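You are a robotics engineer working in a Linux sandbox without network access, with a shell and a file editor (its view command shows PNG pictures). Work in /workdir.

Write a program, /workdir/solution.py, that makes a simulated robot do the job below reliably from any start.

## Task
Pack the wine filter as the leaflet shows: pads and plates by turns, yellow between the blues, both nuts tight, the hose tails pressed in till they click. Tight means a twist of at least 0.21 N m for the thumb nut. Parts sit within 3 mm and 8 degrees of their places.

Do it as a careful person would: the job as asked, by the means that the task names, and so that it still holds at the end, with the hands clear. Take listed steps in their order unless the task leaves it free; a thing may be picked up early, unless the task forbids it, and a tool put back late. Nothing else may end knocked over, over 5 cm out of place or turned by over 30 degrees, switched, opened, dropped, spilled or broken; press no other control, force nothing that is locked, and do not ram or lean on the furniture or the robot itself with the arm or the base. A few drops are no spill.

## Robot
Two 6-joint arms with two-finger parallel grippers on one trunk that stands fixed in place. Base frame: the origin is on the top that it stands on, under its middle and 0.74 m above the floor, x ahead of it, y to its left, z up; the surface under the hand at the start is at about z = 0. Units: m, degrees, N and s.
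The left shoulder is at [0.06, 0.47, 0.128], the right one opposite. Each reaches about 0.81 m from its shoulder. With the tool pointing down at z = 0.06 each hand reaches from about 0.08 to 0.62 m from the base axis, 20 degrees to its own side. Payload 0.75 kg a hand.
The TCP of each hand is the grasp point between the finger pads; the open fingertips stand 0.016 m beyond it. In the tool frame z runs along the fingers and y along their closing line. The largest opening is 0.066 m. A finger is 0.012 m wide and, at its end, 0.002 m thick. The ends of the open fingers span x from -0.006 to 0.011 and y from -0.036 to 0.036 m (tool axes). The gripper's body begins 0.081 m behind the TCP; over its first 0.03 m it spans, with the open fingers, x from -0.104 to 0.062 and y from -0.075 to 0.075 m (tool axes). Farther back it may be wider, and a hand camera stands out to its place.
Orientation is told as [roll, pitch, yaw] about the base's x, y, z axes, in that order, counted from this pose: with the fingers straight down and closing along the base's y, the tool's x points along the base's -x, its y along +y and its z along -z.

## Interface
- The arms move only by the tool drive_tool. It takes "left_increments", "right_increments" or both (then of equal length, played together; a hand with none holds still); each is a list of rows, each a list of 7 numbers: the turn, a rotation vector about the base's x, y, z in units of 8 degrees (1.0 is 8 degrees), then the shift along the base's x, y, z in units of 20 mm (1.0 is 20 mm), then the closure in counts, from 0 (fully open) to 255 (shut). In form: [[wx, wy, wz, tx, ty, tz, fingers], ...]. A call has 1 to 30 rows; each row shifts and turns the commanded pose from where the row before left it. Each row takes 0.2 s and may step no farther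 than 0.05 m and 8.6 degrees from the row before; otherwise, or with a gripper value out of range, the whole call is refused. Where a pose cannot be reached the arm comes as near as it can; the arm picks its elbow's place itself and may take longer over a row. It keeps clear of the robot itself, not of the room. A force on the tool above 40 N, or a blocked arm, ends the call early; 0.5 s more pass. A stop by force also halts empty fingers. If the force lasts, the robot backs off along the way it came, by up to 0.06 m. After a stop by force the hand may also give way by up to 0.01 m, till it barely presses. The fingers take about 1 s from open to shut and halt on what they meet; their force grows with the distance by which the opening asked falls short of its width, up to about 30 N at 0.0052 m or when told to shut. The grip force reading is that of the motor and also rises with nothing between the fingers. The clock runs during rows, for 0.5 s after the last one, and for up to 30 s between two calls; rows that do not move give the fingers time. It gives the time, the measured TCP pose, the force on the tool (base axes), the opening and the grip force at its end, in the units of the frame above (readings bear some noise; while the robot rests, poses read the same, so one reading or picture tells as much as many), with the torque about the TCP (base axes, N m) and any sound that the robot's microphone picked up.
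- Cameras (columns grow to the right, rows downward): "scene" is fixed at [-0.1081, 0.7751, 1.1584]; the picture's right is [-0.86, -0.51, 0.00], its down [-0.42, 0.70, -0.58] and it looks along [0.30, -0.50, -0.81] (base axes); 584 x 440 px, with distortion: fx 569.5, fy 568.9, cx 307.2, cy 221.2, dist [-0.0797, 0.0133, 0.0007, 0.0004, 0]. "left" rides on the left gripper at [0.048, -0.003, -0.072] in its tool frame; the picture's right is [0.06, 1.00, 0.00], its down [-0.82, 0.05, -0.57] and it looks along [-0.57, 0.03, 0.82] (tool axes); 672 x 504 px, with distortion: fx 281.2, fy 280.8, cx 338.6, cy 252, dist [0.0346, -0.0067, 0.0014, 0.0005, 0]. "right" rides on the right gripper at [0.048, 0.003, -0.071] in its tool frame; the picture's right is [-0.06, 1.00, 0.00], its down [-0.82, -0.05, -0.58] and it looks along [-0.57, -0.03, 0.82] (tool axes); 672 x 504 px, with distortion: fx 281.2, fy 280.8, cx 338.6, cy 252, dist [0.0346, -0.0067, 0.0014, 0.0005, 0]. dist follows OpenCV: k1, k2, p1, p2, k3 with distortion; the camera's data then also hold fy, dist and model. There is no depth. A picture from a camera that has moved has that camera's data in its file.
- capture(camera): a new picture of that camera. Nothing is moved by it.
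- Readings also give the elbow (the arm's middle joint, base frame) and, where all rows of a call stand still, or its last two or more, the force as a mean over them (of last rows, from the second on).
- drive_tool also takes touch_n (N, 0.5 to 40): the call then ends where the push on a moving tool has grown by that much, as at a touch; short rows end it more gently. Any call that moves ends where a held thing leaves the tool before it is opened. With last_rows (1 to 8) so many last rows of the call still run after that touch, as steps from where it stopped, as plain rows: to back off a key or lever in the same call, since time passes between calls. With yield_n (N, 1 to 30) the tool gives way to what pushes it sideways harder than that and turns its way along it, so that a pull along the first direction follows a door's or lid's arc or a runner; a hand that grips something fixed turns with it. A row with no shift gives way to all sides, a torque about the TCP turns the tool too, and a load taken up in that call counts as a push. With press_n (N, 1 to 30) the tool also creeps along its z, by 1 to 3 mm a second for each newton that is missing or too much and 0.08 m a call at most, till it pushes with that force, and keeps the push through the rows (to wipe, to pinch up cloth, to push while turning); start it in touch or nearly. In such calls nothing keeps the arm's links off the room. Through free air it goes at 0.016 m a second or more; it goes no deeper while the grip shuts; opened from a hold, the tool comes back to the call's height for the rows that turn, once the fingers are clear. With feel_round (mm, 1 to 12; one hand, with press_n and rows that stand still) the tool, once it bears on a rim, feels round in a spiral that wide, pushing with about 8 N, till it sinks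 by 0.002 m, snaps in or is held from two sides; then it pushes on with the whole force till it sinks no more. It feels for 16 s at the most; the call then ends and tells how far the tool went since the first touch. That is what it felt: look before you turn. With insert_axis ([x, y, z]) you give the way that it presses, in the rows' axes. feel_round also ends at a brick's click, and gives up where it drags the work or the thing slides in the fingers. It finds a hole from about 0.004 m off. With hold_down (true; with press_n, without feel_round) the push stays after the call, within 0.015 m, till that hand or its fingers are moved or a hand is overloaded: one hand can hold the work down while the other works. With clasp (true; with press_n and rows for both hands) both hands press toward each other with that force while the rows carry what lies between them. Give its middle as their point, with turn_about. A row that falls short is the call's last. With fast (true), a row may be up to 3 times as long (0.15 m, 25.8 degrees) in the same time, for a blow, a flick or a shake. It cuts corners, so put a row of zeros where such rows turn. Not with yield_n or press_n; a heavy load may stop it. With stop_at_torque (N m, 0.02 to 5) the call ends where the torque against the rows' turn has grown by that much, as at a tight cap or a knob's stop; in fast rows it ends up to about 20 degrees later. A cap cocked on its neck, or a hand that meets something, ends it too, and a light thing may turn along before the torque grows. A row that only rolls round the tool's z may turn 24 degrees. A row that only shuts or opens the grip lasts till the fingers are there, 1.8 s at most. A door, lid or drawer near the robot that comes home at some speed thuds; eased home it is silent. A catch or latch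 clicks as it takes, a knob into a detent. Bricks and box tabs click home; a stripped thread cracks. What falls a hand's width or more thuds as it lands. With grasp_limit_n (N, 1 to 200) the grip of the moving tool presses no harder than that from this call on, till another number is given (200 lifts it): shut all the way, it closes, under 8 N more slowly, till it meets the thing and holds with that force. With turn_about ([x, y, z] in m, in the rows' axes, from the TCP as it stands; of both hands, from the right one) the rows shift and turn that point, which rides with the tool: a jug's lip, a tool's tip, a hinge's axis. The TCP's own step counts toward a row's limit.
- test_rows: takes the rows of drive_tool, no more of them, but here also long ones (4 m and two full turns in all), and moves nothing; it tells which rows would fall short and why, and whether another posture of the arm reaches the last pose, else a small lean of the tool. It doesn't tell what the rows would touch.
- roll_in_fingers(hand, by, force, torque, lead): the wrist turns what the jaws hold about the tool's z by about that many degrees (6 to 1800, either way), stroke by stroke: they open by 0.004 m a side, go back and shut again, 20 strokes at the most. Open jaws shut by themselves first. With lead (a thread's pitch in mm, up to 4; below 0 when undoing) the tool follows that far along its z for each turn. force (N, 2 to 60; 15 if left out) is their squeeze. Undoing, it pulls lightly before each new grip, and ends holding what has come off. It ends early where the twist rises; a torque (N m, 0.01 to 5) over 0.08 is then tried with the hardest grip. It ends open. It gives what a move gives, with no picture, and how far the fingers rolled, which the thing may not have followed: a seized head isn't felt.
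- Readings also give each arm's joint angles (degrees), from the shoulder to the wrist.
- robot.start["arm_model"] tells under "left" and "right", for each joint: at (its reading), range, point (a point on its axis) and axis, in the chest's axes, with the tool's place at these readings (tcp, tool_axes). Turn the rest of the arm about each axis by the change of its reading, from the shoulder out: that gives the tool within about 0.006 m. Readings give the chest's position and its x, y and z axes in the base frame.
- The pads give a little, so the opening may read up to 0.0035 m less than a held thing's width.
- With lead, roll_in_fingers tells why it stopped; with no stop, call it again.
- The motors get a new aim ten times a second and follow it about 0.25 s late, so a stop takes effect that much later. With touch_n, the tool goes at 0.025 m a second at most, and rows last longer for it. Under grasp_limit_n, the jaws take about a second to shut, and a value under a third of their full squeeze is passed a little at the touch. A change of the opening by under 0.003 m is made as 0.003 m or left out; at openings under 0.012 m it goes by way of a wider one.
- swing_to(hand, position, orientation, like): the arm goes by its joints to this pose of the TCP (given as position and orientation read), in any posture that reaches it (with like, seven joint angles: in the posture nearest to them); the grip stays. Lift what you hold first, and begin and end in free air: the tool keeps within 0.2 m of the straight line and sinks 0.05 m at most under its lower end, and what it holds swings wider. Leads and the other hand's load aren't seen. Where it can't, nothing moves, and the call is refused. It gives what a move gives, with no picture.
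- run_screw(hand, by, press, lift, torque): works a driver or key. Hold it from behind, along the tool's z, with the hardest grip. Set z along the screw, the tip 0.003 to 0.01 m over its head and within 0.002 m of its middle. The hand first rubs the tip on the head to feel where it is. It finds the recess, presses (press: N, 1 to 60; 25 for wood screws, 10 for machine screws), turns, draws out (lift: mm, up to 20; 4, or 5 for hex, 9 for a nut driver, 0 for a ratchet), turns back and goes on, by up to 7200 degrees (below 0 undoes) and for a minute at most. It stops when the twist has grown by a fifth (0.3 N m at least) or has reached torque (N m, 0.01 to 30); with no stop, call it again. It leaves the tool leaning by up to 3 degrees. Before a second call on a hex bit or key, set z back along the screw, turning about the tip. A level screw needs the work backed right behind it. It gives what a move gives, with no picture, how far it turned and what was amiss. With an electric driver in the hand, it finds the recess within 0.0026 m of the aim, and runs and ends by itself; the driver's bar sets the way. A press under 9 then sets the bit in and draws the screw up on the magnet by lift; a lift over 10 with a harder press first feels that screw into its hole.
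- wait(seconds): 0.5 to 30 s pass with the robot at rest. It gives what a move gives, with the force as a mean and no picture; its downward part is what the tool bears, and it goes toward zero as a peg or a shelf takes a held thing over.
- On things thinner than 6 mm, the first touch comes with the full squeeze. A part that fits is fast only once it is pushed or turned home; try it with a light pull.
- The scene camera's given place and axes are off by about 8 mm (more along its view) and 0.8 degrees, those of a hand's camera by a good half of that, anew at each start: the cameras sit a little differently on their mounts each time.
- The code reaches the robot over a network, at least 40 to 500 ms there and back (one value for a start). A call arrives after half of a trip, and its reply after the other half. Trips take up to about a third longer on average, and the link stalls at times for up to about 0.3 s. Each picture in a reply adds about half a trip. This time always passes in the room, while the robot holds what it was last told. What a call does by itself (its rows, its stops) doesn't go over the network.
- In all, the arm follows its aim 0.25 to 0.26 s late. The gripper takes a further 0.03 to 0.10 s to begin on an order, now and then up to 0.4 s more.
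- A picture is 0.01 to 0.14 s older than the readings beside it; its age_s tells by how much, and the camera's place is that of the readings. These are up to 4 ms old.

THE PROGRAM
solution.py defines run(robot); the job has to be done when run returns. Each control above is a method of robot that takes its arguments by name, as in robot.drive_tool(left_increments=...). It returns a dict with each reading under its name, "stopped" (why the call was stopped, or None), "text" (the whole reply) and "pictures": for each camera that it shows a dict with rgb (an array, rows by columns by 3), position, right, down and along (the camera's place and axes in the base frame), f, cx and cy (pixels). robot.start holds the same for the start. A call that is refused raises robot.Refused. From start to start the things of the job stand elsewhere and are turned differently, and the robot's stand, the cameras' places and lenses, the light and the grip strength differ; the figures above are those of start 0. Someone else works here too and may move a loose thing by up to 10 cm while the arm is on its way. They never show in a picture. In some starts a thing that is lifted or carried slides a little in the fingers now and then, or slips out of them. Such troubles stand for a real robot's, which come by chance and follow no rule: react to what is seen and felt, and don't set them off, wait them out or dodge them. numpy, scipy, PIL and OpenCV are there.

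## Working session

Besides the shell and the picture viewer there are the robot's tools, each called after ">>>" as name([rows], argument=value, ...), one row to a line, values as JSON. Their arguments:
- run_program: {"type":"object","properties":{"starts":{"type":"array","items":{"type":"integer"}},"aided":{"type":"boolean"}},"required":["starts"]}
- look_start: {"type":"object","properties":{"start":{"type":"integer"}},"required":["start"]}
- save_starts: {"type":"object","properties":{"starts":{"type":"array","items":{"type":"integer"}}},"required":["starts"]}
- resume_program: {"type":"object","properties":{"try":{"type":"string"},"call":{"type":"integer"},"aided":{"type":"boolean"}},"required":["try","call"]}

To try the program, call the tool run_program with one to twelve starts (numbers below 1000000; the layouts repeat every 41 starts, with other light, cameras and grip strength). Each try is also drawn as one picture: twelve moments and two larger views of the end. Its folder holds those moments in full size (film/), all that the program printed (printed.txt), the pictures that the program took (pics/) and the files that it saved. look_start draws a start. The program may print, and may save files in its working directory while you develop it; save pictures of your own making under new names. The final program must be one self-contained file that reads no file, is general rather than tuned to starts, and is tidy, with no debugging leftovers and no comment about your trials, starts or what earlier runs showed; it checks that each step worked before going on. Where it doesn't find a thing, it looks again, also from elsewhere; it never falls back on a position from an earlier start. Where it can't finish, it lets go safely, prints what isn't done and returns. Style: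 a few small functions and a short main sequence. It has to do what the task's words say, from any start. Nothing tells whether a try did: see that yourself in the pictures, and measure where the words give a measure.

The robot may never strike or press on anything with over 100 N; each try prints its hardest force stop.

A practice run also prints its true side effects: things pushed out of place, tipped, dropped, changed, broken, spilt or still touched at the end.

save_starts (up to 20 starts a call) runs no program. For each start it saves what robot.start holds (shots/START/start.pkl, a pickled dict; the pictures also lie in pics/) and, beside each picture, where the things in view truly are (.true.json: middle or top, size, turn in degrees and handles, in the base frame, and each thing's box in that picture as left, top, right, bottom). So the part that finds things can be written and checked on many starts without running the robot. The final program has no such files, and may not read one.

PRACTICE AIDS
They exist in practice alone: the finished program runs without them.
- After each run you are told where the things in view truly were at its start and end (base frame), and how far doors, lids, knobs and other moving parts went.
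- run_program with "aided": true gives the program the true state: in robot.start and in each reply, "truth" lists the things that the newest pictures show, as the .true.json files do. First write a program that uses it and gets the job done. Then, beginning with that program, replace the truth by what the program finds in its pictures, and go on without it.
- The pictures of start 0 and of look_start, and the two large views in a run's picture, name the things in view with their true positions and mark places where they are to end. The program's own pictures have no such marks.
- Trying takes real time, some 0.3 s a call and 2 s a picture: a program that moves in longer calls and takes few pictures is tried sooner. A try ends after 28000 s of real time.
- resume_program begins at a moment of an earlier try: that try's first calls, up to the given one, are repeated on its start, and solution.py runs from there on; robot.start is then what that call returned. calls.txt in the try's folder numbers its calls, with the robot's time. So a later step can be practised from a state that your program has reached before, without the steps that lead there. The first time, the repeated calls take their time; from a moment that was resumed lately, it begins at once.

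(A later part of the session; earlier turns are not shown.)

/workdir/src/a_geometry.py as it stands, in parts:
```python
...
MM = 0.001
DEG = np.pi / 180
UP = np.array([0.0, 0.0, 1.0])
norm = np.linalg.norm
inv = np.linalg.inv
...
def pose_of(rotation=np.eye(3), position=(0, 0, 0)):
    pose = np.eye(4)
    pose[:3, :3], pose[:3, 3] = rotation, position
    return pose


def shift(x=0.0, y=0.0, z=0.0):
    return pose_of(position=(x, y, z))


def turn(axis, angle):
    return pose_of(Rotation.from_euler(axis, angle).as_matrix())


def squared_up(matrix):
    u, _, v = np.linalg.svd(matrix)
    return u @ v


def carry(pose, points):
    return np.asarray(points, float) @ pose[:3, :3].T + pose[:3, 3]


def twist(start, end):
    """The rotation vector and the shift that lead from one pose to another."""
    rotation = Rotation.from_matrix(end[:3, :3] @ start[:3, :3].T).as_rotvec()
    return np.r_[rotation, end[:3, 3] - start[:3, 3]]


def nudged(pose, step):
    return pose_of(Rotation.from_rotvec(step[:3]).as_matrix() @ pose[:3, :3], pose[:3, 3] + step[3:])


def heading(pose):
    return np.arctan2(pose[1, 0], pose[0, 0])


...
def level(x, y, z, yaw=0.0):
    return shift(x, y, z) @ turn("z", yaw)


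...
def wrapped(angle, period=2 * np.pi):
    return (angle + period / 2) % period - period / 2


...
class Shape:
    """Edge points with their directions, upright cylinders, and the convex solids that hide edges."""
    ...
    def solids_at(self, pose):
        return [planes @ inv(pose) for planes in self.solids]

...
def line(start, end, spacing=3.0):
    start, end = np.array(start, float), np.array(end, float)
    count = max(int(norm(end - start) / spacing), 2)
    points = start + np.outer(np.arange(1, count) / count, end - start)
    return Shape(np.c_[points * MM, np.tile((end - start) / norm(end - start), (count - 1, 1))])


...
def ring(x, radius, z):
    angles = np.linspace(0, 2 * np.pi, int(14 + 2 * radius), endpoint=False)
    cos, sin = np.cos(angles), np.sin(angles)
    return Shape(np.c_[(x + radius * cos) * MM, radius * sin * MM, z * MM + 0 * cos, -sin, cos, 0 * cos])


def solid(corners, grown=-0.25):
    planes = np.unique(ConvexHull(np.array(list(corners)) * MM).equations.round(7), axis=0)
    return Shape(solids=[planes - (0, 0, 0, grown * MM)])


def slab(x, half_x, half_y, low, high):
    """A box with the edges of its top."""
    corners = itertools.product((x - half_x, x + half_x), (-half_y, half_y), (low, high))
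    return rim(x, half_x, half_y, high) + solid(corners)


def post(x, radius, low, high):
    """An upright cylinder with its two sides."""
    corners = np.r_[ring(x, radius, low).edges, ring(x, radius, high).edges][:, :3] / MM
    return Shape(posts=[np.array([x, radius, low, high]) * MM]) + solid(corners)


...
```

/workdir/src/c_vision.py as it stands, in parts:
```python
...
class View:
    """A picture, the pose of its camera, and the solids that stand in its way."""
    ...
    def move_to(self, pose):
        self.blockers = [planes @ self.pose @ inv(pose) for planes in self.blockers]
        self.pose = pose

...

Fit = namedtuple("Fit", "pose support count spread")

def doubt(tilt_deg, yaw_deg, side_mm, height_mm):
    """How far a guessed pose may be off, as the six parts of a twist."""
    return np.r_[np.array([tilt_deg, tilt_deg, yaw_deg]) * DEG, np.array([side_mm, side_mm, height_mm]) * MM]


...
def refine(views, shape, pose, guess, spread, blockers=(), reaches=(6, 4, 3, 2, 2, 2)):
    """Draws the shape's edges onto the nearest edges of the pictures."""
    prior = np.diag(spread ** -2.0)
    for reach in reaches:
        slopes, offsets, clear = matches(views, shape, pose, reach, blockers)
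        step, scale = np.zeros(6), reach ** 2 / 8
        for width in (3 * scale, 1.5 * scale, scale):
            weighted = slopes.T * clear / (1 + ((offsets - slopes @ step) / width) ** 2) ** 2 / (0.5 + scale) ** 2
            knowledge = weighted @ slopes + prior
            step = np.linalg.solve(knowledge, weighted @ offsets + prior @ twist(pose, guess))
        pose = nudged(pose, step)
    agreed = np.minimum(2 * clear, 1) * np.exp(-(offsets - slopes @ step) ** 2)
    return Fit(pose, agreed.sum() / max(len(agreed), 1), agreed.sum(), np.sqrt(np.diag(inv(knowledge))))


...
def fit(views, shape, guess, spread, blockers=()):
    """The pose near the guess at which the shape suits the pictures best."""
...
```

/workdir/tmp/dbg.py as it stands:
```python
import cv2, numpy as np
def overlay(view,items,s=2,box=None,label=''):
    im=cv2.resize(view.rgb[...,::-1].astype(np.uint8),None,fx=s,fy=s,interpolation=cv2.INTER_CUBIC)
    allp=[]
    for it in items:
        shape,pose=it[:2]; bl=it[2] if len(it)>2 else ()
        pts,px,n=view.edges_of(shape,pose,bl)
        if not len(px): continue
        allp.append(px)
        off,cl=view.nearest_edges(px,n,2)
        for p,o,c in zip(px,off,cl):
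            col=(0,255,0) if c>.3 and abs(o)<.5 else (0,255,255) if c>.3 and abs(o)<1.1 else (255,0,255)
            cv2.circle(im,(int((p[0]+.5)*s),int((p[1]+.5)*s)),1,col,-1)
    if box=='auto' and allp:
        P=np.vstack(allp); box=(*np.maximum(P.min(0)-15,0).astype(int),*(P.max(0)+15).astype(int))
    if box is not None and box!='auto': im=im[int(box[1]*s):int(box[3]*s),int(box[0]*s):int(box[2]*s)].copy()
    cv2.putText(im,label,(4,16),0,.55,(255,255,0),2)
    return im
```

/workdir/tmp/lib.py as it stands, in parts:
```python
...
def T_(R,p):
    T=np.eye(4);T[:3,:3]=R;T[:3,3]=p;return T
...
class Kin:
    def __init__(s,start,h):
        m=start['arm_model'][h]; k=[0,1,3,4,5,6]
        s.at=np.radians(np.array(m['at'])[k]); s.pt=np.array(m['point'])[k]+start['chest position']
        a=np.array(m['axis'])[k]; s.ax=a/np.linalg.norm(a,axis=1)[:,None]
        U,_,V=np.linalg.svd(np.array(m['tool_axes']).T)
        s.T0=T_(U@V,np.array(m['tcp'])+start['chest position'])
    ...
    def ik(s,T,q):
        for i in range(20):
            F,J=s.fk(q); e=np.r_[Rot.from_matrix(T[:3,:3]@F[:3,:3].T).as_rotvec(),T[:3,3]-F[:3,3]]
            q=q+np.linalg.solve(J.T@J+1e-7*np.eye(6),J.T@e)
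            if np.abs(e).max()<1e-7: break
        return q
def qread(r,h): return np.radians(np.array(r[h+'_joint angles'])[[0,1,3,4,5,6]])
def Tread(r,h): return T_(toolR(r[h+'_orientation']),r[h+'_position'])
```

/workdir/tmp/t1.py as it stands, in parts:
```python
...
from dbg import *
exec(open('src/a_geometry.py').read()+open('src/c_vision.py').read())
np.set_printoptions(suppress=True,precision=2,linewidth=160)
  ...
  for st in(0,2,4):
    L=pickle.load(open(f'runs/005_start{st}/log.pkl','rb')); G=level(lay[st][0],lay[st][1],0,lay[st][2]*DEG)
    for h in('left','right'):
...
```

View /workdir/tmp/m0.png

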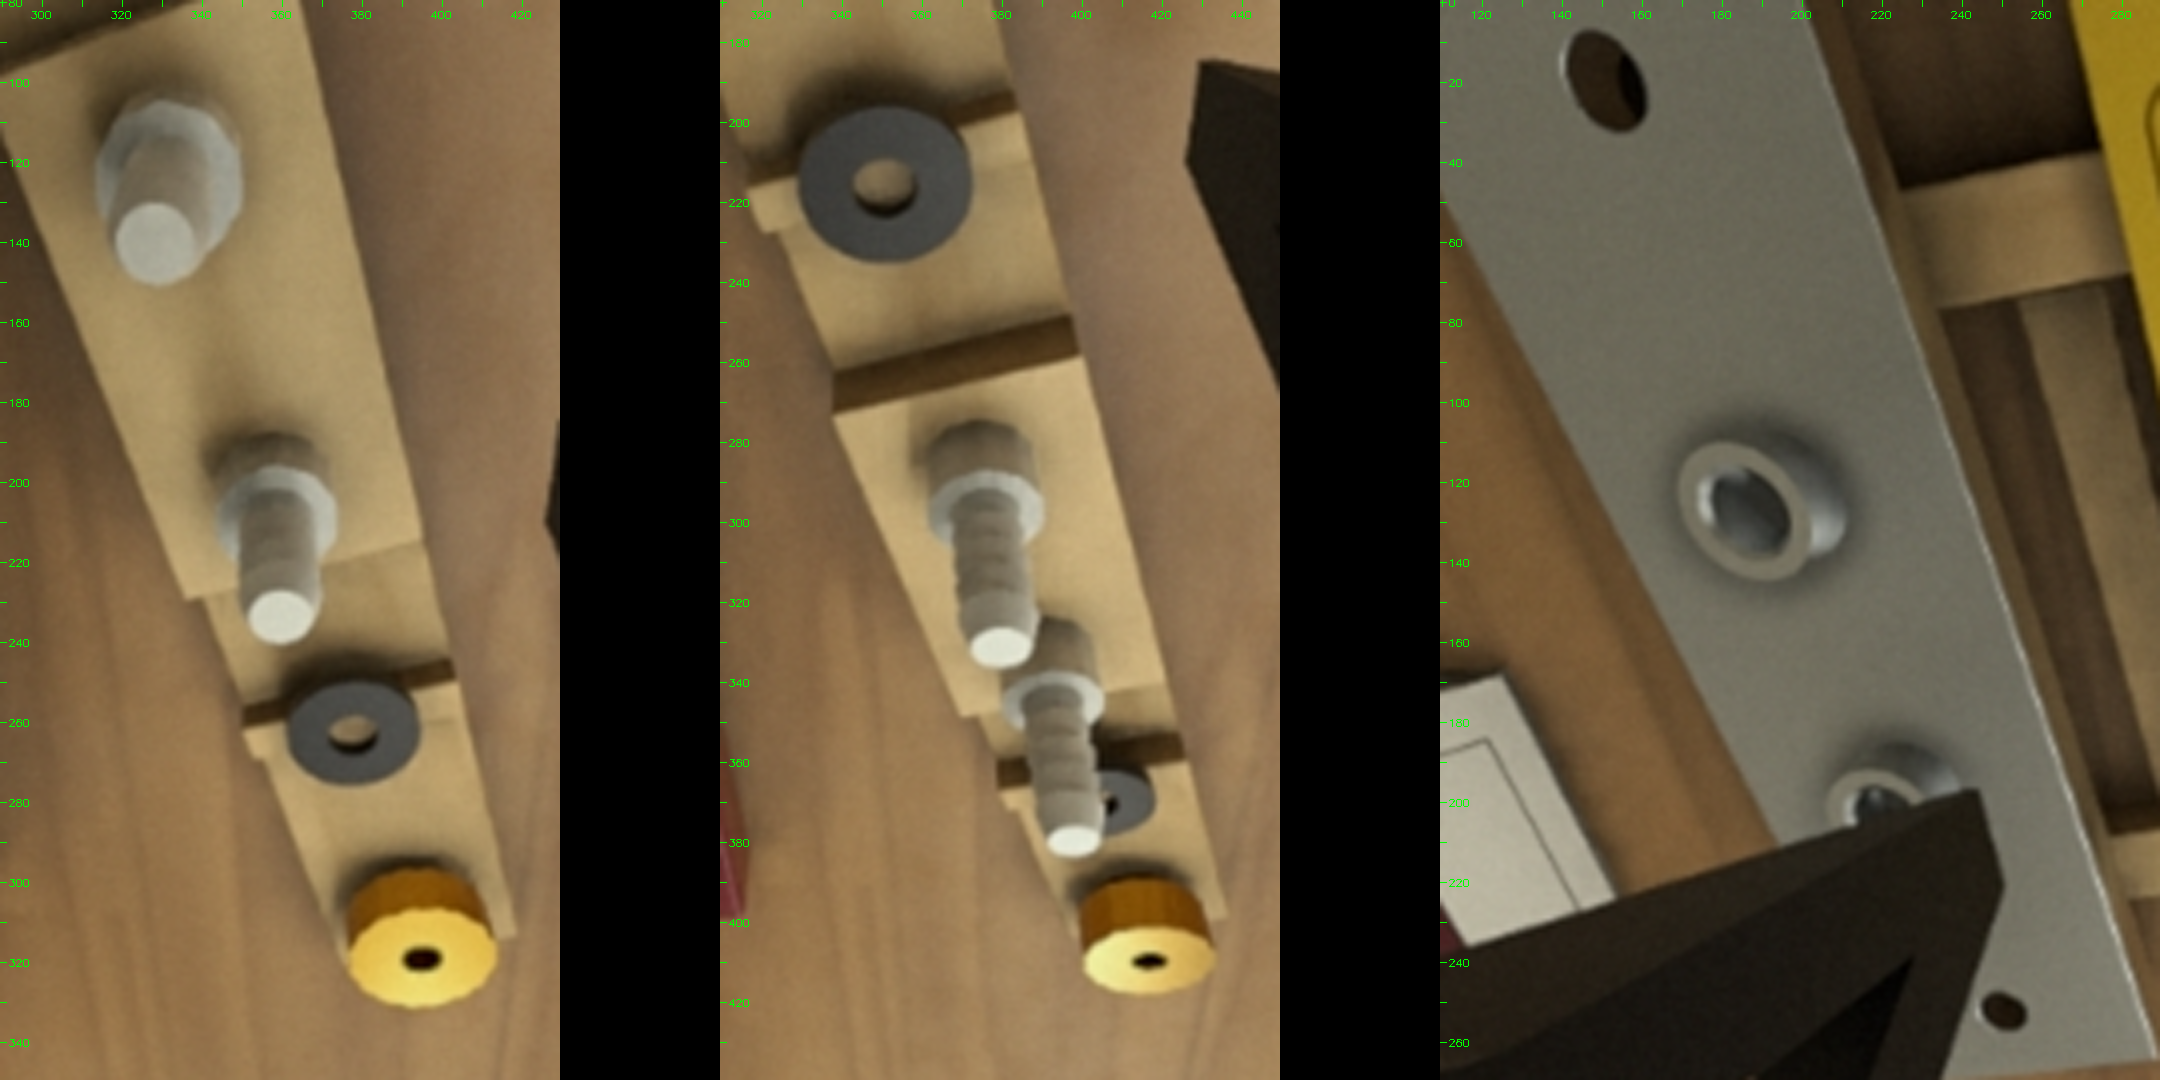

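```bash
cd /workdir; cat > tmp/an5.py <<'E'
import sys; sys.path.insert(0,'tmp')
from t1 import *
for st in(0,2,4):
    L=pickle.load(open(f'runs/005_start{st}/log.pkl','rb')); S=L[0][3]
    if st==0: print(S['arm_model']['left']['range'],S['arm_model']['right']['range']); print({k:v for k,v in S['arm_model']['right'].items()})
    for h in('left','right'):
        kin=Kin(S,h); E=[];Q=[];tags=[]
        for tag,hh,c,r in L[1:]:
            if hh!=h: continue
            q=kin.ik(Tread(r,h),qread(r,h)); qc=kin.ik(T_(c[1],c[0]),q); E.append(qc-q);Q.append(q);tags.append(tag)
        E=np.array(E)/DEG;Q=np.array(Q)/DEG; dq=np.diff(Q,axis=0,prepend=Q[:1]); 
        for name,lo,hi in(('small',.06,1),('big',1,999)):
            out=[]
            for j in range(6):
                p=E[(dq[:,j]>lo)&(dq[:,j]<hi),j]; n=E[(dq[:,j]<-lo)&(dq[:,j]>-hi),j]
                out.append(f'{(np.median(p)-np.median(n))/2:.2f}({p.std():.2f},{n.std():.2f})')
            print(st,h,name,*out)
        if st==4 and h=='right':
            i=tags.index('step0')
            for k in range(i,i+34): print(tags[k],Q[k]+E[k]-Q[i],Q[k]-Q[i])
E
python3 tmp/an5.py
```

```text
[[-175.0, 175.0], [-104.0, 70.0], [0.0, 0.0], [2.0, 178.0], [-175.0, 175.0], [-105.0, 126.0], [-175.0, 175.0]] [[-175.0, 175.0], [-104.0, 70.0], [0.0, 0.0], [2.0, 178.0], [-175.0, 175.0], [-105.0, 126.0], [-175.0, 175.0]]
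{'at': [53.79, 29.1, 0.0, 42.63, 0.08, 109.35, 53.53], 'range': [[-175.0, 175.0], [-104.0, 70.0], [0.0, 0.0], [2.0, 178.0], [-175.0, 175.0], [-105.0, 126.0], [-175.0, 175.0]], 'point': [[0.06, -0.47, -0.048], [0.06, -0.47, 0.0], [0.06, -0.47, 0.0], [0.1769, -0.3103, 0.2332], [0.2891, -0.1571, 0.2959], [0.3452, -0.0805, 0.3273], [0.3439, -0.0819, 0.2226]], 'axis': [[0.0, 0.0, 1.0], [-0.8069, 0.5907, 0.0], [0.0, 0.0, 0.0], [-0.8069, 0.5907, 0.0], [0.5609, 0.7662, 0.3136], [-0.8071, 0.5904, 0.0014], [-0.0122, -0.0143, -0.9998]], 'slides': [False, False, False, False, False, False, False], 'tcp': [0.3429, -0.0833, 0.1276], 'tool_axes': [[-0.9999, -0.0041, 0.0114], [-0.0042, 0.9999, -0.0142], [-0.0114, -0.0143, -0.9998]]}
0 left small 0.12(0.09,0.09) 0.59(0.44,0.39) 0.40(0.32,0.37) 0.16(0.24,0.11) 0.17(0.27,0.25) 0.11(0.11,0.12)
0 left big 0.04(0.17,0.10) 0.88(0.46,0.41) 0.30(0.25,0.64) -0.01(0.15,0.45) 0.75(0.73,0.22) 0.13(0.30,0.24)
0 right small 0.16(0.14,0.15) 0.70(0.46,0.56) 0.38(0.19,0.33) 0.01(0.14,0.13) 0.14(0.17,0.18) 0.19(0.17,0.17)
0 right big 0.01(0.19,0.08) 1.04(0.24,0.44) 0.72(0.74,0.58) -0.09(0.46,0.46) 0.33(0.78,0.68) 0.15(0.38,0.19)
2 left small 0.16(0.08,0.10) 0.56(0.35,0.27) 0.35(0.27,0.19) 0.06(0.16,0.18) 0.18(0.19,0.24) 0.09(0.18,0.15)
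2 left big 0.03(0.33,0.05) 0.67(0.10,0.23) 0.44(0.10,0.26) -0.21(0.09,0.62) 0.39(0.38,0.16) -0.09(0.42,0.27)
2 right small 0.12(0.16,0.09) 0.78(0.39,0.66) 0.36(0.35,0.23) 0.03(0.17,0.17) 0.18(0.21,0.20) 0.15(0.22,0.14)
2 right big -0.01(0.14,0.24) 0.79(0.42,0.29) 0.60(0.49,0.75) -0.20(0.60,0.59) 0.49(0.78,0.44) 0.01(0.41,0.29)
4 left small 0.19(0.06,0.08) 0.69(0.44,0.40) 0.39(0.33,0.24) -0.02(0.16,0.14) 0.14(0.15,0.23) 0.15(0.18,0.15)
4 left big 0.04(0.17,0.13) 0.96(0.46,0.32) 0.53(0.12,0.73) -0.09(0.13,0.35) 0.83(0.76,0.22) 0.09(0.25,0.17)
4 right small 0.17(0.14,0.13) 0.73(0.45,0.49) 0.42(0.37,0.32) 0.17(0.19,0.18) 0.11(0.22,0.17) 0.16(0.24,0.21)
4 right big 0.15(0.12,0.21) 0.94(0.32,0.36) 0.63(0.40,0.62) 0.02(0.40,0.45) 0.39(0.72,0.38) 0.10(0.29,0.16)
step0 [ 0.51  0.25 -0.53 -1.39 -1.17  0.52] [0. 0. 0. 0. 0. 0.]
step0 [ 0.41  0.36 -0.71 -1.38 -1.08  0.42] [ 0.02  0.15 -0.19 -0.03 -0.1   0.03]
step0 [ 0.31  0.48 -0.9  -1.37 -1.    0.33] [ 0.02  0.23 -0.29 -0.03 -0.09  0.03]
step0 [ 0.21  0.6  -1.09 -1.35 -0.92  0.23] [-0.06  0.52 -0.97 -0.05  0.17 -0.  ]
step0 [ 0.11  0.72 -1.29 -1.34 -0.84  0.14] [-0.14  0.66 -1.17 -0.05  0.24 -0.07]
step0 [ 0.02  0.84 -1.48 -1.33 -0.76  0.05] [-0.19  0.86 -1.48 -0.04  0.36 -0.11]
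step0 [-0.08  0.96 -1.67 -1.32 -0.67 -0.05] [-0.34  0.84 -1.43 -0.11  0.29 -0.24]
step0 [-0.18  1.08 -1.87 -1.3  -0.59 -0.14] [-0.39  0.85 -1.45 -0.1   0.3  -0.3 ]
step0 [-0.08  0.96 -1.67 -1.32 -0.67 -0.05] [-0.39  0.85 -1.45 -0.1   0.3  -0.3 ]
step0 [ 0.02  0.84 -1.48 -1.33 -0.76  0.05] [-0.39  0.85 -1.45 -0.1   0.3  -0.3 ]
step0 [ 0.11  0.72 -1.29 -1.34 -0.84  0.14] [-0.39  0.85 -1.45 -0.1   0.3  -0.3 ]
step0 [ 0.21  0.6  -1.09 -1.35 -0.92  0.23] [-0.39  0.85 -1.45 -0.1   0.3  -0.3 ]
step0 [ 0.31  0.48 -0.9  -1.37 -1.    0.33] [-0.39  0.85 -1.45 -0.1   0.3  -0.3 ]
step0 [ 0.41  0.36 -0.71 -1.38 -1.08  0.42] [-0.26  0.76 -1.25 -0.05  0.1  -0.19]
step0 [ 0.51  0.25 -0.53 -1.39 -1.17  0.52] [-0.23  0.83 -1.27 -0.03  0.19 -0.17]
step0 [ 0.61  0.13 -0.34 -1.4  -1.25  0.61] [ 0.    0.85 -1.05 -0.03  0.06  0.03]
step0 [ 0.71  0.01 -0.15 -1.42 -1.33  0.71] [ 0.12  0.83 -0.61 -0.07 -0.15  0.11]
step0 [ 0.81 -0.1   0.03 -1.43 -1.41  0.8 ] [ 0.19  0.82 -0.55 -0.09 -0.22  0.28]
step0 [ 0.91 -0.22  0.22 -1.44 -1.48  0.9 ] [ 0.29  0.83 -0.38 -0.13 -0.19  0.38]
step0 [ 1.01 -0.33  0.4  -1.45 -1.56  1.  ] [ 0.42  0.82  0.2  -0.07 -0.49  0.43]
step0 [ 1.11 -0.45  0.59 -1.47 -1.64  1.09] [ 0.45  0.79  0.28 -0.07 -0.55  0.45]
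step0 [ 1.21 -0.56  0.77 -1.48 -1.72  1.19] [ 0.62  0.73  0.49 -0.15 -0.64  0.63]
step0 [ 1.32 -0.67  0.95 -1.49 -1.79  1.29] [ 0.72  0.63  0.48 -0.16 -0.54  0.75]
step0 [ 1.42 -0.79  1.13 -1.51 -1.87  1.38] [ 0.83  0.55  0.71 -0.17 -0.7   0.84]
step0 [ 1.32 -0.67  0.95 -1.49 -1.79  1.29] [ 0.83  0.51  0.81 -0.17 -0.76  0.83]
step0 [ 1.21 -0.56  0.77 -1.48 -1.72  1.19] [ 0.83  0.51  0.81 -0.17 -0.76  0.83]
step0 [ 1.11 -0.45  0.59 -1.47 -1.64  1.09] [ 0.83  0.51  0.81 -0.17 -0.76  0.83]
step0 [ 1.01 -0.33  0.4  -1.45 -1.56  1.  ] [ 0.82  0.52  0.8  -0.16 -0.74  0.72]
step0 [ 0.91 -0.22  0.22 -1.44 -1.48  0.9 ] [ 0.67  0.54  0.74 -0.15 -0.7   0.67]
step0 [ 0.81 -0.1   0.03 -1.43 -1.41  0.8 ] [ 0.45  0.49  0.72 -0.13 -0.61  0.46]
step0 [ 0.71  0.01 -0.15 -1.42 -1.33  0.71] [ 0.43  0.55  0.51 -0.12 -0.44  0.36]
step0 [ 0.61  0.13 -0.34 -1.4  -1.25  0.61] [ 0.32  0.56  0.08 -0.17 -0.29  0.3 ]
step1 [ 0.68  0.3  -0.62 -1.42 -1.15  0.69] [ 0.33  0.49 -0.03 -0.14 -0.33  0.32]
step1 [ 0.74  0.48 -0.9  -1.43 -1.05  0.77] [ 0.32  0.55 -0.61 -0.13 -0.03  0.36]
```

```bash
cd /workdir; cat > src/b_things.py <<'E'
# ---------------------------------------------------------------- the things (sizes in mm)

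ROD_X, ROD_TOP, BED_TOP, SOCKET_X = 72, 105, 28, 24
FINGER_X, FINGER_END = 2.5, 16


def both(make):
    return make(-1) + make(1)


def finger_edges(width):
    def one(side):
        def at(x, y, z):
            return x + FINGER_X, side * (width / 2 + y), z
        return (line(at(5, 0, 16), at(-5, 0, 16), 1) + line(at(5, 1.4, 16), at(11.5, 19.3, -19.7), 1.5)
                + line(at(-5, 0, 16), at(-20, 4.2, -30), 2))
    return both(one)


def finger_bodies(width):
    tip = [(5, 0, 16), (-5, 0, 16), (5, 2, 16), (-5, 2, 16), (13.6, 0, -31), (13.6, 26, -31), (-20, 4, -30), (-20, 26, -30)]
    root = [(13, 2, -27), (13, 26, -27), (23, 6, -46), (23, 60, -46), (-20, 4, -30), (-33, 8, -65), (-33, 60, -65)]

    def one(side):
        return sum((solid([(x + FINGER_X, side * (width / 2 + y), z) for x, y, z in corners], 0.8)
                    for corners in (tip, root)), Shape())
    return both(one)


FILTER = (slab(0, 99.8, 39.8, 0, 15.8) + rim(0, 99.8, 39.8, 0.2)
          + both(lambda side: slab(side * 111.5, 11.5, 12, 0, 2) + ring(side * 113, 4.7, 5.4)))


def filter_shape(top):
    return FILTER + slab(0, 88, 28, 16, top) + both(lambda side: post(side * ROD_X, 4, top, 104) + ring(side * ROD_X, 3.2, ROD_TOP))


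E
cat > src/d_arm.py <<'E'
# ---------------------------------------------------------------- arms

JOINTS = [0, 1, 3, 4, 5, 6]
FRICTION = np.array([0.2, 0.8, 0.5, 0.18, 0.22, 0.22]) * DEG  # how far each joint trails its command


class Linkage:
    """The geometry of an arm."""

    def __init__(self, model, chest):
        self.rest, self.limits = (np.radians(model[key])[JOINTS] for key in ("at", "range"))
        self.pivots = np.array(model["point"])[JOINTS] + chest
        self.axes = [axis / norm(axis) for axis in np.array(model["axis"])[JOINTS]]
        self.tool = pose_of(squared_up(np.transpose(model["tool_axes"])), np.add(model["tcp"], chest))

    def forward(self, joints):
        """The tool's pose, and the twist that each joint gives it."""
        pose, axes, pivots = np.eye(4), [], []
        for axis, pivot, angle in zip(self.axes, self.pivots, joints - self.rest):
            axes.append(pose[:3, :3] @ axis)
            pivots.append(carry(pose, pivot))
            rotation = cv2.Rodrigues(axis * angle)[0]
            pose = pose @ pose_of(rotation, pivot - rotation @ pivot)
        pose = pose @ self.tool
        return pose, np.c_[axes, np.cross(axes, pose[:3, 3] - pivots)].T

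    def inverse(self, pose, joints):
        for _ in range(25):
            reached, rates = self.forward(joints)
            step = np.linalg.solve(rates.T @ rates + 1e-5 * np.eye(6), rates.T @ twist(reached, pose))
            joints = joints + step / max(1, 2 * abs(step[:5]).max())
            if norm(step) < 1e-5:
                break
        return joints

    def posture(self, pose):
        return wrapped(self.inverse(pose, self.rest))

    def reaches(self, pose, stretch=0.592):
        """Whether the arm gets to the pose without standing straight or at a joint's end."""
        if norm(carry(pose @ inv(self.tool), self.pivots[4]) - self.pivots[1]) > stretch:
            return False
        joints = self.posture(pose)
        room = np.minimum(joints - self.limits[:, 0], self.limits[:, 1] - joints)
        return norm(twist(self.forward(joints)[0], pose)) < MM and min(room.min(), joints[4] / 2) > 6 * DEG


E
cat > tmp/base.py <<'E'
import sys,time,glob,os; sys.path.insert(0,'/workdir/tmp')
from lib import *
from mont import *
from dbg import *
exec(compile(''.join(open(f).read() for f in sorted(glob.glob('/workdir/src/[a-m]_*.py'))),'src','exec'))
np.set_printoptions(suppress=True,precision=2,linewidth=160)
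E
cat > tmp/an6.py <<'E'
exec(open('tmp/base.py').read())
lay=pickle.load(open('tmp/layouts.pkl','rb'))
DOWN=pose_of(np.diag([-1.,1,-1]))
for st in range(40):
    S=pickle.load(open(f'shots/{st}/start.pkl','rb')); bx,by,byaw,th=lay[st]
    out=[]
    for h,sg,names in(('left',1,('filter pad',)),('right',-1,('blue filter plate','yellow filter plate','pressure plate'))):
        K=Linkage(S['arm_model'][h],S['chest position'])
        for t in sorted([t for t in th if t['name'] in names],key=lambda t:t['centre'][0]):
            # part frame: x toward own side
            own=lambda y:(sg*90+wrapped(y-90,180))*DEG
            P=level(*t['centre'][:2],0.018,own(t['yaw'])); F=level(bx,by,0,own(byaw))
            res=[]
            for flip in(0,180):
                c=sorted([(p+1.5*abs(r)+o*.7,p,r,o) for p in range(0,61,10) for r in(0,8,-8,15,-15) for o in(0,15,30)])
                for _,p,r,o in c:
                    G=shift(o*MM)@turn('x',r*DEG)@turn('y',p*DEG)@turn('z',flip*DEG)@DOWN@shift(-.0025,0,-.009)
                    if K.reaches(P@G,.6) and K.reaches(shift(z=.02)@P@G,.602) and K.reaches(shift(z=.112)@F@G) and K.reaches(shift(z=.035)@F@G):
                        res.append(f'{p}'+(f'r{r}' if r else '')+(f'o{o}' if o else '')); break
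                else: res.append('--')
            out.append('/'.join(res))
        out.append('|')
    print(st,f'{bx:.2f} {by:.2f} {byaw:.0f}',*out)
E
python3 tmp/an6.py
```

```text
0 0.32 0.04 92 0/0 0/0 0/0 0/0 | 10/10 10/10 10/10 10/10 |
1 0.31 0.08 96 0/0 0/0 0/0 0/0 | 20/20 20/20 20/20 20/20 |
2 0.23 0.04 94 0/0 0/0 0/0 0/0 | 0/0 0/0 0/0 0/0 |
3 0.36 -0.03 85 10/10 10/10 10/10 10/10 | 0/0 0/0 0/0 0/0 |
4 0.33 0.01 79 0/0 0/0 0/0 0/0 | 0/0 0/0 0/0 0/0 |
5 0.35 0.01 84 0/0 0/0 0/0 0/0 | 10/10 10/10 10/10 10/10 |
6 0.35 0.02 90 0/0 0/0 0/0 0/0 | 10/10 10/10 10/10 10/10 |
7 0.36 0.08 83 0/0 0/0 0/0 0/0 | 20/20 20/20 20/20 |
8 0.29 0.13 105 0/0 0/0 0/0 0/0 | 30/40 30/40 30/40 30/40 |
9 0.31 0.04 86 0/0 0/0 0/0 0/0 | 10/10 10/10 10/10 10/10 |
10 0.32 0.01 81 0/0 0/0 0/0 0/0 | 0r-8/0 0/0 0/0 0/0 |
11 0.28 0.04 94 0/0 0/0 0/0 0/0 | 0/0 0/0 0/0 0/0 |
12 0.28 0.03 91 0/0 0/0 0/0 0/0 | 0r-8/0 0/0 0/0 0/0 |
13 0.35 0.06 81 0/0 0/0 0/0 0r-8/0r-8 | 20/20 20/20 20/20 20/20 |
14 0.31 0.00 93 0/0 0/0 0/0 0/0 | 0/0 0/0 0/0 0/0 |
15 0.30 -0.04 98 10/10 10/10 10/10 10/10 | 0/0 0/0 0/0 0/0 |
16 0.34 0.05 97 0/0 0/0 0/0 0/0 | 10/20 10/20 10/20 10/20 |
17 0.31 0.06 85 0/0 0/0 0/0 0/0 | 10/10 10/10 10/10 10/10 |
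18 0.38 0.09 86 0/0 0/0 0/0 0/0 | 30/30 30/30 30/30 30/30 |
19 0.41 0.17 85 0/0 0/0 0/0 0/0 | 60/50r8 60/60r-15 60/60 60/60 |
20 0.36 0.01 85 0/0 0/0 0/0 0/0 | 10/10 10/10 10/10 10/10 |
21 0.28 -0.08 96 10/10 10/10 10/10 10/10 | 0/0 0/0 0/0 0/0 |
22 0.36 -0.06 92 20/20 20/20 20/20 20/20 | 0/0 0/0 0/0 0/0 |
23 0.27 0.03 85 0r-8/0 0/0 0/0 0/0 | 0/0 0/0 0/0 0/0 |
24 0.27 0.11 99 0/0 0/0 0/0 0/0 | 20/20 20/20 20/20 20/20 |
25 0.31 0.01 104 0/0 0r8/0 0/0 0/0 | 0/0 0/0 0/0 0/0 |
26 0.35 -0.04 81 10/20 10/20 10/20 10/20 | 0/0 0/0 0/0 0/0 |
27 0.34 0.01 92 0/0 0/0 0/0 0/0 | 0/0 0/0 0/0 0/0 |
28 0.34 -0.02 87 10/10 10/10 10/10 10/10 | 0/0 0/0 0/0 0/0 |
29 0.31 0.06 102 10/0 0/0 0/0 0/0 | 10/10 10/10 10/10 10/10 |
30 0.32 0.10 59 0/0 0/0 0/0 --/-- | 40/20 40/20 40/20 40/20 |
31 0.33 0.08 82 0/0 0/0 0/0 0r-8/0r-8 | 20/20 20/20 20/20 20/20 |
32 0.34 0.07 81 0/0 0/0 0/0 0/0 | 20/20 20/20 20/20 20/20 |
33 0.31 0.04 96 10/0 0/0 0/0 0/0 | 10/10 10/10 10/10 10/10 |
34 0.30 0.01 83 0/0 0/0 0/0 0/0 | 0/0 0/0 0/0 0/0 |
35 0.36 -0.03 97 10/10 10/10 10/10 10/10 | 0/0 0/0 0/0 0/0 |
36 0.36 0.13 82 0/0 0/0 0/0 0/0 | 40/40 40/40 40/40 40/40 |
37 0.32 0.01 84 0/0 0/0 0/0 0/0 | 0r-8/0 0/0 0/0 0/0 |
38 0.31 0.07 68 0/0 0/0 0/0 0/0 | 40r15/20 30r-15/20 40r-8/20 40r-8/20 |
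39 0.36 0.03 100 0/0 0/0 0/0 0/0 | 10/10 10/10 10/10 10/10 |
```

```bash
cd /workdir; python3 - <<'E'
import re
p='src/c_vision.py'; s=open(p).read()
s=s.replace('"pose support count spread"','"pose support count covariance"').replace("np.sqrt(np.diag(inv(knowledge))))","inv(knowledge))")
open(p,'w').write(s)
p='src/a_geometry.py'; s=open(p).read()
s=s.replace('''def heading(pose):''','''def lever(arm):
    """The matrix that turns a twist about one point into the twist about a point so far from it."""
    return np.block([[np.eye(3), np.zeros((3, 3))], [np.cross(arm, np.eye(3)), np.eye(3)]])


def heading(pose):''')
s=s.replace('UP = np.array([0.0, 0.0, 1.0])','DOWN = np.diag([-1.0, 1.0, -1.0, 1.0])')
open(p,'w').write(s)
E
cat > src/d_arm.py <<'E'
# ---------------------------------------------------------------- arms

JOINTS = [0, 1, 3, 4, 5, 6]
FRICTION = np.array([0.2, 0.8, 0.5, 0.18, 0.22, 0.22]) * DEG  # how far each joint trails its command
ROW_UNITS = np.repeat([8 * DEG, 20 * MM], 3)
WIDEST = 66


class Linkage(namedtuple("Linkage", "rest limits pivots axes tool")):
    """The geometry of an arm."""

    def forward(self, joints):
        """The tool's pose, and the twist that each joint gives it."""
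        pose, axes, pivots = np.eye(4), [], []
        for axis, pivot, angle in zip(self.axes, self.pivots, joints - self.rest):
            axes.append(pose[:3, :3] @ axis)
            pivots.append(carry(pose, pivot))
            rotation = cv2.Rodrigues(axis * angle)[0]
            pose = pose @ pose_of(rotation, pivot - rotation @ pivot)
        pose = pose @ self.tool
        return pose, np.c_[axes, np.cross(axes, pose[:3, 3] - pivots)].T

    def inverse(self, pose, joints):
        for _ in range(25):
            reached, rates = self.forward(joints)
            step = np.linalg.solve(rates.T @ rates + 1e-5 * np.eye(6), rates.T @ twist(reached, pose))
            joints = joints + step / max(1, 2 * abs(step[:5]).max())
            if norm(step) < 1e-5:
                break
        return joints

    def posture(self, pose):
        return wrapped(self.inverse(pose, self.rest))

    def reaches(self, pose, stretch=0.592):
        """Whether the arm gets to the pose without standing straight or at a joint's end."""
        if norm(carry(pose @ inv(self.tool), self.pivots[4]) - self.pivots[1]) > stretch:
            return False
        joints = self.posture(pose)
        room = np.minimum(joints - self.limits[:, 0], self.limits[:, 1] - joints)
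        return norm(twist(self.forward(joints)[0], pose)) < MM and min(room.min(), joints[4] / 2) > 6 * DEG

    def path(self, start, end, pace):
        """Postures, a row apart, that take the tool straight from one posture to another."""
        first = self.forward(start)[0]
        way = twist(first, self.forward(end)[0])
        if abs(end[5] - start[5]) > 100 * DEG:
            middle = (start + end) / 2
            middle = self.inverse(pose_of(self.forward(middle)[0][:3, :3], first[:3, 3] + way[3:] / 2), middle)
            return self.path(start, middle, pace) + self.path(middle, end, pace)
        count = 1 + int(max(norm(way[:3]) / (5 * DEG), norm(way[3:]) / (24 * MM)) / pace)
        return [self.inverse(nudged(first, way * part), start + (end - start) * part)
                for part in np.arange(1, count + 1) / count]

    def corrected(self, offsets, stand):
        return self._replace(rest=self.rest - offsets, pivots=carry(stand, self.pivots),
                             axes=self.axes @ stand[:3, :3].T, tool=stand @ self.tool)


class Arm:
    """An arm that makes up for its joints' friction and learns its errors from sights of the filter."""

    # Likely sizes of the errors: the joints' zeros, the camera's mount, the arm's stand.
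    ERRORS = np.r_[np.array([1.5, 0.7, 0.7, 3, 3, 2]) * DEG, doubt(0.5, 0.5, 0.5, 0.5), 2 * DEG, 0.02, 0.02]

    def __init__(self, robot, side):
        self.robot, self.side, self.sign = robot, side, 1 if side == "left" else -1
        model, chest = robot.start["arm_model"][side], np.array(robot.start["chest position"])
        at, limits, pivots, axes = (np.array(model[key])[JOINTS] for key in ("at", "range", "point", "axis"))
        self.told = self.true = Linkage(at * DEG, limits * DEG, pivots + chest, axes / norm(axes, axis=1)[:, None],
                                        pose_of(squared_up(np.transpose(model["tool_axes"])), model["tcp"] + chest))
        self.slack, self.closure, self.errors, self.sightings = np.zeros(6), 0, 0 * self.ERRORS, []
        self.note(robot.start)
        picture = robot.start["pictures"][side]
        self.told_mount = inv(self.told.forward(self.joints)[0]) @ camera_pose(picture)
        fingers = fit([View(picture, self.told_mount)], finger_edges(self.width), np.eye(4), doubt(0.4, 0.4, 4, 4))
        self.mount = self.first_mount = inv(fingers.pose) @ self.told_mount

    @property
    def pose(self):
        return self.true.forward(self.joints)[0]

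    def note(self, reply):
        position, angles, joints, width, self.force = (np.array(reply[f"{self.side}_{key}"]) for key in (
            "position", "orientation", "joint angles", "grip_width", "wrist_force"))
        pose = pose_of(Rotation.from_euler("xyz", angles * DEG).as_matrix(), position) @ DOWN
        self.joints, self.width = self.told.inverse(pose, joints[JOINTS] * DEG), float(width) / MM
        return reply

    def look(self):
        picture = self.robot.capture(camera=self.side)["pictures"][self.side]
        self.joints = self.told.inverse(camera_pose(picture) @ inv(self.told_mount), self.joints)
        return View(picture, self.pose @ self.mount, finger_bodies(self.width).solids_at(self.pose))

    def learn(self, view, sight, place):
        """Corrects the arm's errors, and the view, by a sight of the filter, which stands fixed at a place."""
        play = lever(place[:3, 3] - self.pose[:3, 3]) * doubt(0.1, 0.1, 0.25, 0.25)
        weight = inv(4 * sight.covariance + play @ play.T)
        self.sightings.append((self.joints, inv(view.pose) @ sight.pose, weight))
        for outlier in (1e9, 50, 20, 20):
            knowledge, pull = np.diag(self.ERRORS ** -2), -self.errors / self.ERRORS ** 2
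            for joints, seen, weight in self.sightings:
                pose, rates = self.true.forward(joints)
                miss = twist(pose @ self.mount @ seen, place)
                rates = np.c_[lever(place[:3, 3] - pose[:3, 3]) @ np.c_[rates, np.kron(np.eye(2), pose[:3, :3])],
                              lever(place[:3, 3])[:, 2:5]]
                weighted = rates.T @ weight / (1 + miss @ weight @ miss / outlier)
                knowledge, pull = knowledge + weighted @ rates, pull + weighted @ miss
            self.errors = self.errors + np.linalg.solve(knowledge, pull)
            self.true = self.told.corrected(self.errors[:6], level(*self.errors[13:], 0, self.errors[12]))
            self.mount = nudged(np.eye(4), self.errors[6:12]) @ self.first_mount
        view.move_to(self.pose @ self.mount)

    def drive(self, steps, **options):
        rows = [[*map(float, step / ROW_UNITS), self.closure] for step in [*steps, np.zeros(6)]]
        return self.note(self.robot.drive_tool(**{f"{self.side}_increments": rows}, **options))

    def open_to(self, width, force=200):
        self.closure = int(round(255 * np.clip(1 - width / WIDEST, 0, 1)))
        return self.drive([np.zeros(6)] * 2, grasp_limit_n=force)

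    def follow(self, path, **options):
        """Runs through postures, leading each joint by as much as its friction holds it back."""
        for first in range(0, len(path), 29):
            leg = [self.joints, *path[first:first + 29]]
            commands = [self.joints + self.slack]
            for before, joints in zip(leg, leg[1:]):
                self.slack = np.clip(self.slack + 12 * (joints - before), -FRICTION, FRICTION)
                commands.append(joints + self.slack)
            aims = [self.told.forward(command)[0] for command in commands]
            reply = self.drive(map(twist, aims, aims[1:]), **options)
            self.slack = np.clip(commands[-1] - self.joints, -FRICTION, FRICTION)
            if reply["stopped"]:
                break
        return reply

    def move(self, *poses, pace=1.0, **options):
        postures = [self.joints, *map(self.true.posture, poses)]
        return self.follow(sum((self.true.path(*ends, pace) for ends in zip(postures, postures[1:])), []), **options)

    def settle(self, held, goal, tolerance):
        """Brings a pose that rides with the tool to its goal, sparing the two stiffest joints if it can."""
        for _ in range(10):
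            pose, rates = self.true.forward(self.joints)
            miss = twist(pose @ held, goal) / tolerance
            if abs(miss).max() < 1:
                break
            rates = lever(pose[:3, :3] @ held[:3, 3]) @ rates / tolerance[:, None]
            for used in ([1, 0, 0, 1, 1, 1], [1, 1, 0, 1, 1, 1], 1):
                step = np.linalg.lstsq(rates * used, miss, rcond=None)[0]
                if abs(miss - rates @ step).max() < 0.75:
                    break
            self.follow([self.joints + step / max(1, abs(step).max() / (2 * DEG))])
        return _


E
cat >> src/c_vision.py <<'E'
def camera_pose(picture):
    return pose_of(squared_up(np.c_[picture["right"], picture["down"], picture["along"]]), picture["position"])


E
cat > mk.sh <<'E'
#!/bin/bash
# usage: mk.sh extra files...
cd /workdir; cat src/[a-m]_*.py "$@" > solution.py; python3 -m py_compile solution.py && wc -l solution.py
E
chmod +x mk.sh
cat > tmp/x_dbg.py <<'E'
import pickle, time
np.set_printoptions(suppress=True,precision=2,linewidth=170)
def fmt(t): return '['+' '.join(f'{v:.1f}' for v in t[:3]/DEG)+' | '+' '.join(f'{v:.1f}' for v in t[3:]/MM)+']'
VIEWS=[]
def keep(tag,view,**kw):
    VIEWS.append(dict(tag=tag,png=cv2.imencode('.png',view.rgb.astype(np.uint8))[1],f=view.focal[0],fy=view.focal[1],cx=view.centre[0],cy=view.centre[1],dist=view.dist,pose=view.pose,blockers=view.blockers,**kw))
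def dump():
    for i in range(0,len(VIEWS),50): pickle.dump(VIEWS[i:i+50],open(f'views{i//50}.pkl','wb'))
E
cat > tmp/x_e1.py <<'E'
LAY={LAYOUTS}
def vantage(arm,point,yaw,distance):
    for lean in np.arange(0,70,10)*DEG:
        away=np.arctan2(*(point-arm.true.pivots[1])[1::-1])
        pose=shift(*point)@turn('z',away)@turn('y',-lean)@turn('z',yaw-away)@DOWN@shift(z=-distance)
        if arm.true.reaches(pose): return pose
def run(robot):
    arms=[Arm(robot,'left'),Arm(robot,'right')]
    th=robot.start['truth']; th=th['things'] if isinstance(th,dict) else th
    blk=[t for t in th if t['name']=='fittings block'][0]['centre']
    key=min(LAY,key=lambda k:norm(np.subtract(k,blk[:2]))); F=level(*LAY[key][:2],0,LAY[key][2]*DEG); known=False
    park=lambda a:a.move(shift(.27,a.sign*.36,.22)@DOWN)
    for a in arms: park(a)
    rng=np.random.default_rng(0)
    for a in arms:
        for k,(yaw,d) in enumerate(((0,.2),(-a.sign*90,.12),(a.sign*75,.12))):
            a.move(vantage(a,F[:3,3]+(0,0,.05),yaw*DEG,d)); j=a.joints; v=a.look()
            f=fit([v],filter_shape(28),F,doubt(3,5,12,10) if k==0 else doubt(2,2,5,5))
            if not known: F=level(*f.pose[:2,3],0,heading(f.pose)); known=True
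            print(a.side,yaw,fmt(twist(F,f.pose)),round(f.support,2),'late',(a.joints-j)/DEG); keep('cal',v,fit=f.pose)
            a.learn(v,f,F)
        print(a.errors[:9]/DEG,a.errors[9:12]/MM)
        for k in range(8):
            P=shift(*rng.uniform(-.03,.03,2))@vantage(a,F[:3,3]+(-.03,a.sign*.04,.1),a.sign*70*DEG,.04)
            park(a); a.move(shift(z=.02)@P,P); e0=twist(P,a.pose)
            n=a.settle(np.eye(4),P,doubt(.6,.15,.2,1)); e1=twist(P,a.pose); P1=a.pose
            rates=a.true.forward(a.joints)[1]; dq=np.zeros(6); dq[1]=-.005/rates[5,1]
            a.follow([a.joints+dq*t for t in(.25,.5,.75,1)])
            print(fmt(e0),n,fmt(e1),'dip',fmt(twist(P1,a.pose)),a.force)
        for x,y,yaw in((.2,.3,0),(.42,.3,0),(.2,.05,0),(.2,.3,90),(.45,.3,90),(.25,.1,-90)):
            a.move(vantage(a,np.array([x,y*a.sign+.04,0]),yaw*DEG*a.sign,.23)); keep('survey',a.look(),truth=th,F=F,side=a.side)
        park(a)
    dump()
E
python3 - <<'E'
import pickle
lay=pickle.load(open('/workdir/tmp/layouts.pkl','rb'))
D={}
for s,(x,y,w,th) in lay.items():
    b=[t for t in th if t['name']=='fittings block']
    if b: D[tuple(b[0]['centre'][:2])]=(round(float(x),3),round(float(y),3),round(float(w),1))
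    else: print('no block',s)
s=open('/workdir/tmp/x_e1.py').read().replace('{LAYOUTS}',repr(D)); open('/workdir/tmp/x_e1.py','w').write(s)
E
./mk.sh tmp/x_dbg.py tmp/x_e1.py
```

```text
no block 1
no block 2
no block 4
no block 8
no block 17
no block 22
no block 29
no block 31
no block 34
no block 38
539 solution.py
```

>>> run_program(starts=[0], aided=true)

```text
start 0: the program ran to its end; ended at 396 s after 238 calls; force stops 0; side effects: none; picture: runs/006_start0/film.png
truly, at the start (base frame, m): filter pad middle [0.311, 0.392, 0.018], turned -110.0 degrees; blue filter plate middle [0.196, -0.267, 0.02], turned -83.0 degrees; filter pad middle [0.393, 0.363, 0.018], turned -110.0 degrees; yellow filter plate middle [0.369, -0.247, 0.02], turned -83.0 degrees; filter pad middle [0.474, 0.333, 0.018], turned -110.0 degrees; blue filter plate middle [0.282, -0.257, 0.02], turned -83.0 degrees; filter pad middle [0.556, 0.304, 0.018], turned -110.0 degrees; pressure plate middle [0.455, -0.236, 0.028], turned -83.0 degrees; thick washer middle [0.204, 0.088, 0.018], turned -75.0 degrees; thick washer middle [0.243, -0.059, 0.018], turned -75.0 degrees; thumb nut middle [0.189, 0.144, 0.016], turned -75.0 degrees; hose tail middle [0.217, 0.038, 0.033], turned -75.0 degrees; thumb nut middle [0.275, -0.123, 0.016], turned 164.0 degrees; hose tail middle [0.229, -0.009, 0.033], turned -75.0 degrees; fittings block middle [0.223, 0.015, 0.01], turned -75.0 degrees; plate rest middle [0.325, -0.252, 0.008], turned -83.0 degrees
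truly, at the end (base frame, m): filter pad middle [0.311, 0.392, 0.018], turned -110.0 degrees; blue filter plate middle [0.196, -0.267, 0.02], turned -83.0 degrees; filter pad middle [0.393, 0.363, 0.018], turned -110.0 degrees; yellow filter plate middle [0.369, -0.247, 0.02], turned -83.0 degrees; filter pad middle [0.474, 0.333, 0.018], turned -110.0 degrees; blue filter plate middle [0.282, -0.257, 0.02], turned -83.0 degrees; filter pad middle [0.556, 0.304, 0.018], turned -110.0 degrees; pressure plate middle [0.455, -0.236, 0.028], turned -83.0 degrees; thick washer middle [0.204, 0.088, 0.018], turned -75.0 degrees; thick washer middle [0.243, -0.059, 0.018], turned -75.0 degrees; thumb nut middle [0.189, 0.144, 0.016], turned -75.0 degrees; hose tail middle [0.217, 0.038, 0.033], turned -75.0 degrees; thumb nut middle [0.275, -0.123, 0.016], turned 164.0 degrees; hose tail middle [0.229, -0.009, 0.033], turned -75.0 degrees; plate rest middle [0.325, -0.252, 0.008], turned -83.0 degrees; pad rest middle [0.433, 0.348, 0.008], turned -110.0 degrees
.0 0.0 -0.4] 0.73 late [ 0.06 -0.19  0.34 -0.07 -0.25  0.09]
left -90 [0.2 1.1 -0.1 | -2.2 -1.2 2.0] 0.8 late [-0.02  0.04 -0.05  0.05  0.11  0.01]
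left 75 [-0.6 0.1 -0.0 | -0.5 -0.2 0.6] 0.83 late [ 0.1   0.02 -0.08 -0.12  0.05  0.1 ]
[ 0.37  0.25 -0.16 -1.51 -0.73  0.23 -0.23  0.37 -0.01] [ 0.27 -0.09 -0.04]
[1.2 0.4 -0.4 | -1.3 0.9 -6.9] 3 [-0.0 -0.3 -0.1 | 0.1 0.0 -0.5] dip [0.6 0.4 -0.0 | -0.1 0.1 -6.0] [-2.7  3.6 -0.1]
[1.2 0.5 -0.1 | 0.1 1.6 -9.4] 9 [-0.1 0.2 -0.0 | 0.1 -0.2 1.4] dip [0.2 0.0 -0.0 | 0.4 -0.7 -2.4] [ 0.3 -0.5  4.1]
[1.3 0.4 -0.0 | -0.7 1.3 -7.0] 9 [-0.4 -0.2 0.1 | 0.1 -0.3 1.4] dip [0.3 0.1 0.1 | 0.9 -1.2 -4.2] [-0.5  0.   2.7]
[1.1 0.6 -0.2 | -1.6 1.8 -7.4] 9 [0.0 0.1 0.1 | -0.0 0.1 -0.8] dip [0.3 0.1 -0.0 | 0.1 -0.2 -2.6] [-0.2  0.9  2.7]
[1.0 0.7 -0.5 | 1.9 3.9 -8.4] 9 [-0.0 -0.1 -0.2 | -1.3 -0.8 0.4] dip [-0.1 0.4 0.2 | 1.5 -1.1 -3.9] [-1.9  2.2  1.5]
[1.3 0.7 -0.1 | -0.4 3.5 -9.4] 9 [0.1 0.4 0.1 | -1.1 -0.4 -1.2] dip [0.4 0.2 -0.0 | 0.5 0.0 -3.2] [-0.3 -0.5  2.6]
[1.3 0.6 -0.5 | -1.4 2.4 -8.5] 9 [-0.2 0.4 0.3 | 0.5 0.5 0.8] dip [0.7 0.4 -0.0 | -0.3 0.4 -5.2] [-1.6  3.5  0.1]
[1.2 0.3 -0.3 | -1.8 -0.3 -7.8] 9 [-0.4 0.0 -0.3 | -0.3 -1.0 0.4] dip [0.6 0.4 -0.1 | -0.0 0.6 -4.9] [-2.6  4.4  0.7]
right 0 [-1.3 2.1 -1.1 | 1.6 -15.1 -1.3] 0.78 late [ 0.04  0.01  0.04  0.07 -0.02  0.1 ]
right 90 [0.2 0.3 0.1 | -1.6 1.6 0.4] 0.84 late [-0.02  0.03  0.03 -0.04 -0.09  0.  ]
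right -75 [0.4 0.3 -0.0 | -0.9 0.4 0.4] 0.85 late [ 0.03 -0.1   0.26  0.04 -0.25  0.11]
[ 0.47  0.29  0.33 -1.21 -2.72 -0.74 -0.12  0.22 -0.05] [0.28 0.19 0.  ]
[-0.9 0.3 0.4 | -0.1 1.0 0.8] 9 [0.0 -0.2 0.2 | -0.2 -0.2 -0.6] dip [0.2 0.1 0.0 | 1.1 0.4 -2.1] [1.2 1.4 3.2]
[-0.7 0.0 0.2 | 0.4 -0.7 -1.9] 9 [0.2 0.1 0.1 | 1.8 -0.3 0.6] dip [-0.3 -0.1 -0.1 | -0.7 0.6 -3.7] [2.5 2.4 3.3]
[-1.5 0.4 0.2 | -2.1 -2.5 -9.8] 5 [0.3 -0.1 -0.1 | -0.1 -0.0 0.3] dip [0.0 0.0 -0.2 | 0.6 0.7 -1.5] [ 0.1 -1.1  2.5]
[-0.6 -0.2 -0.1 | 0.8 0.1 -0.2] 9 [0.2 0.3 -0.1 | -1.2 0.1 -1.2] dip [-0.4 0.1 0.0 | 0.3 -0.4 -4.1] [0.6 0.8 2.8]
[-0.6 0.4 0.5 | 0.1 -3.4 0.2] 9 [0.2 -0.1 0.2 | -0.6 -0.3 0.5] dip [-0.3 0.3 -0.0 | -1.0 -0.2 -2.0] [-0.2 -0.2  2.6]
[-0.0 -0.5 0.6 | -0.4 -0.1 2.6] 9 [0.5 -0.4 0.1 | -0.2 -0.1 7.9] dip [-0.7 0.4 -0.0 | -0.3 0.2 -7.4] [-3.9 -7.5 -0.9]
[-0.7 0.3 0.2 | 0.6 -2.1 -5.6] 9 [0.2 -0.0 -0.3 | -0.1 0.8 2.1] dip [-0.0 0.1 0.0 | -0.0 0.5 -2.8] [-1.8 -1.2  2.9]
[-0.4 -0.1 0.0 | -0.1 -2.3 -0.3] 8 [0.3 -0.2 0.0 | 0.1 0.2 -0.7] dip [-0.8 0.5 0.1 | -0.2 0.2 -8.3] [ -7.  -11.8  -3.2]
```

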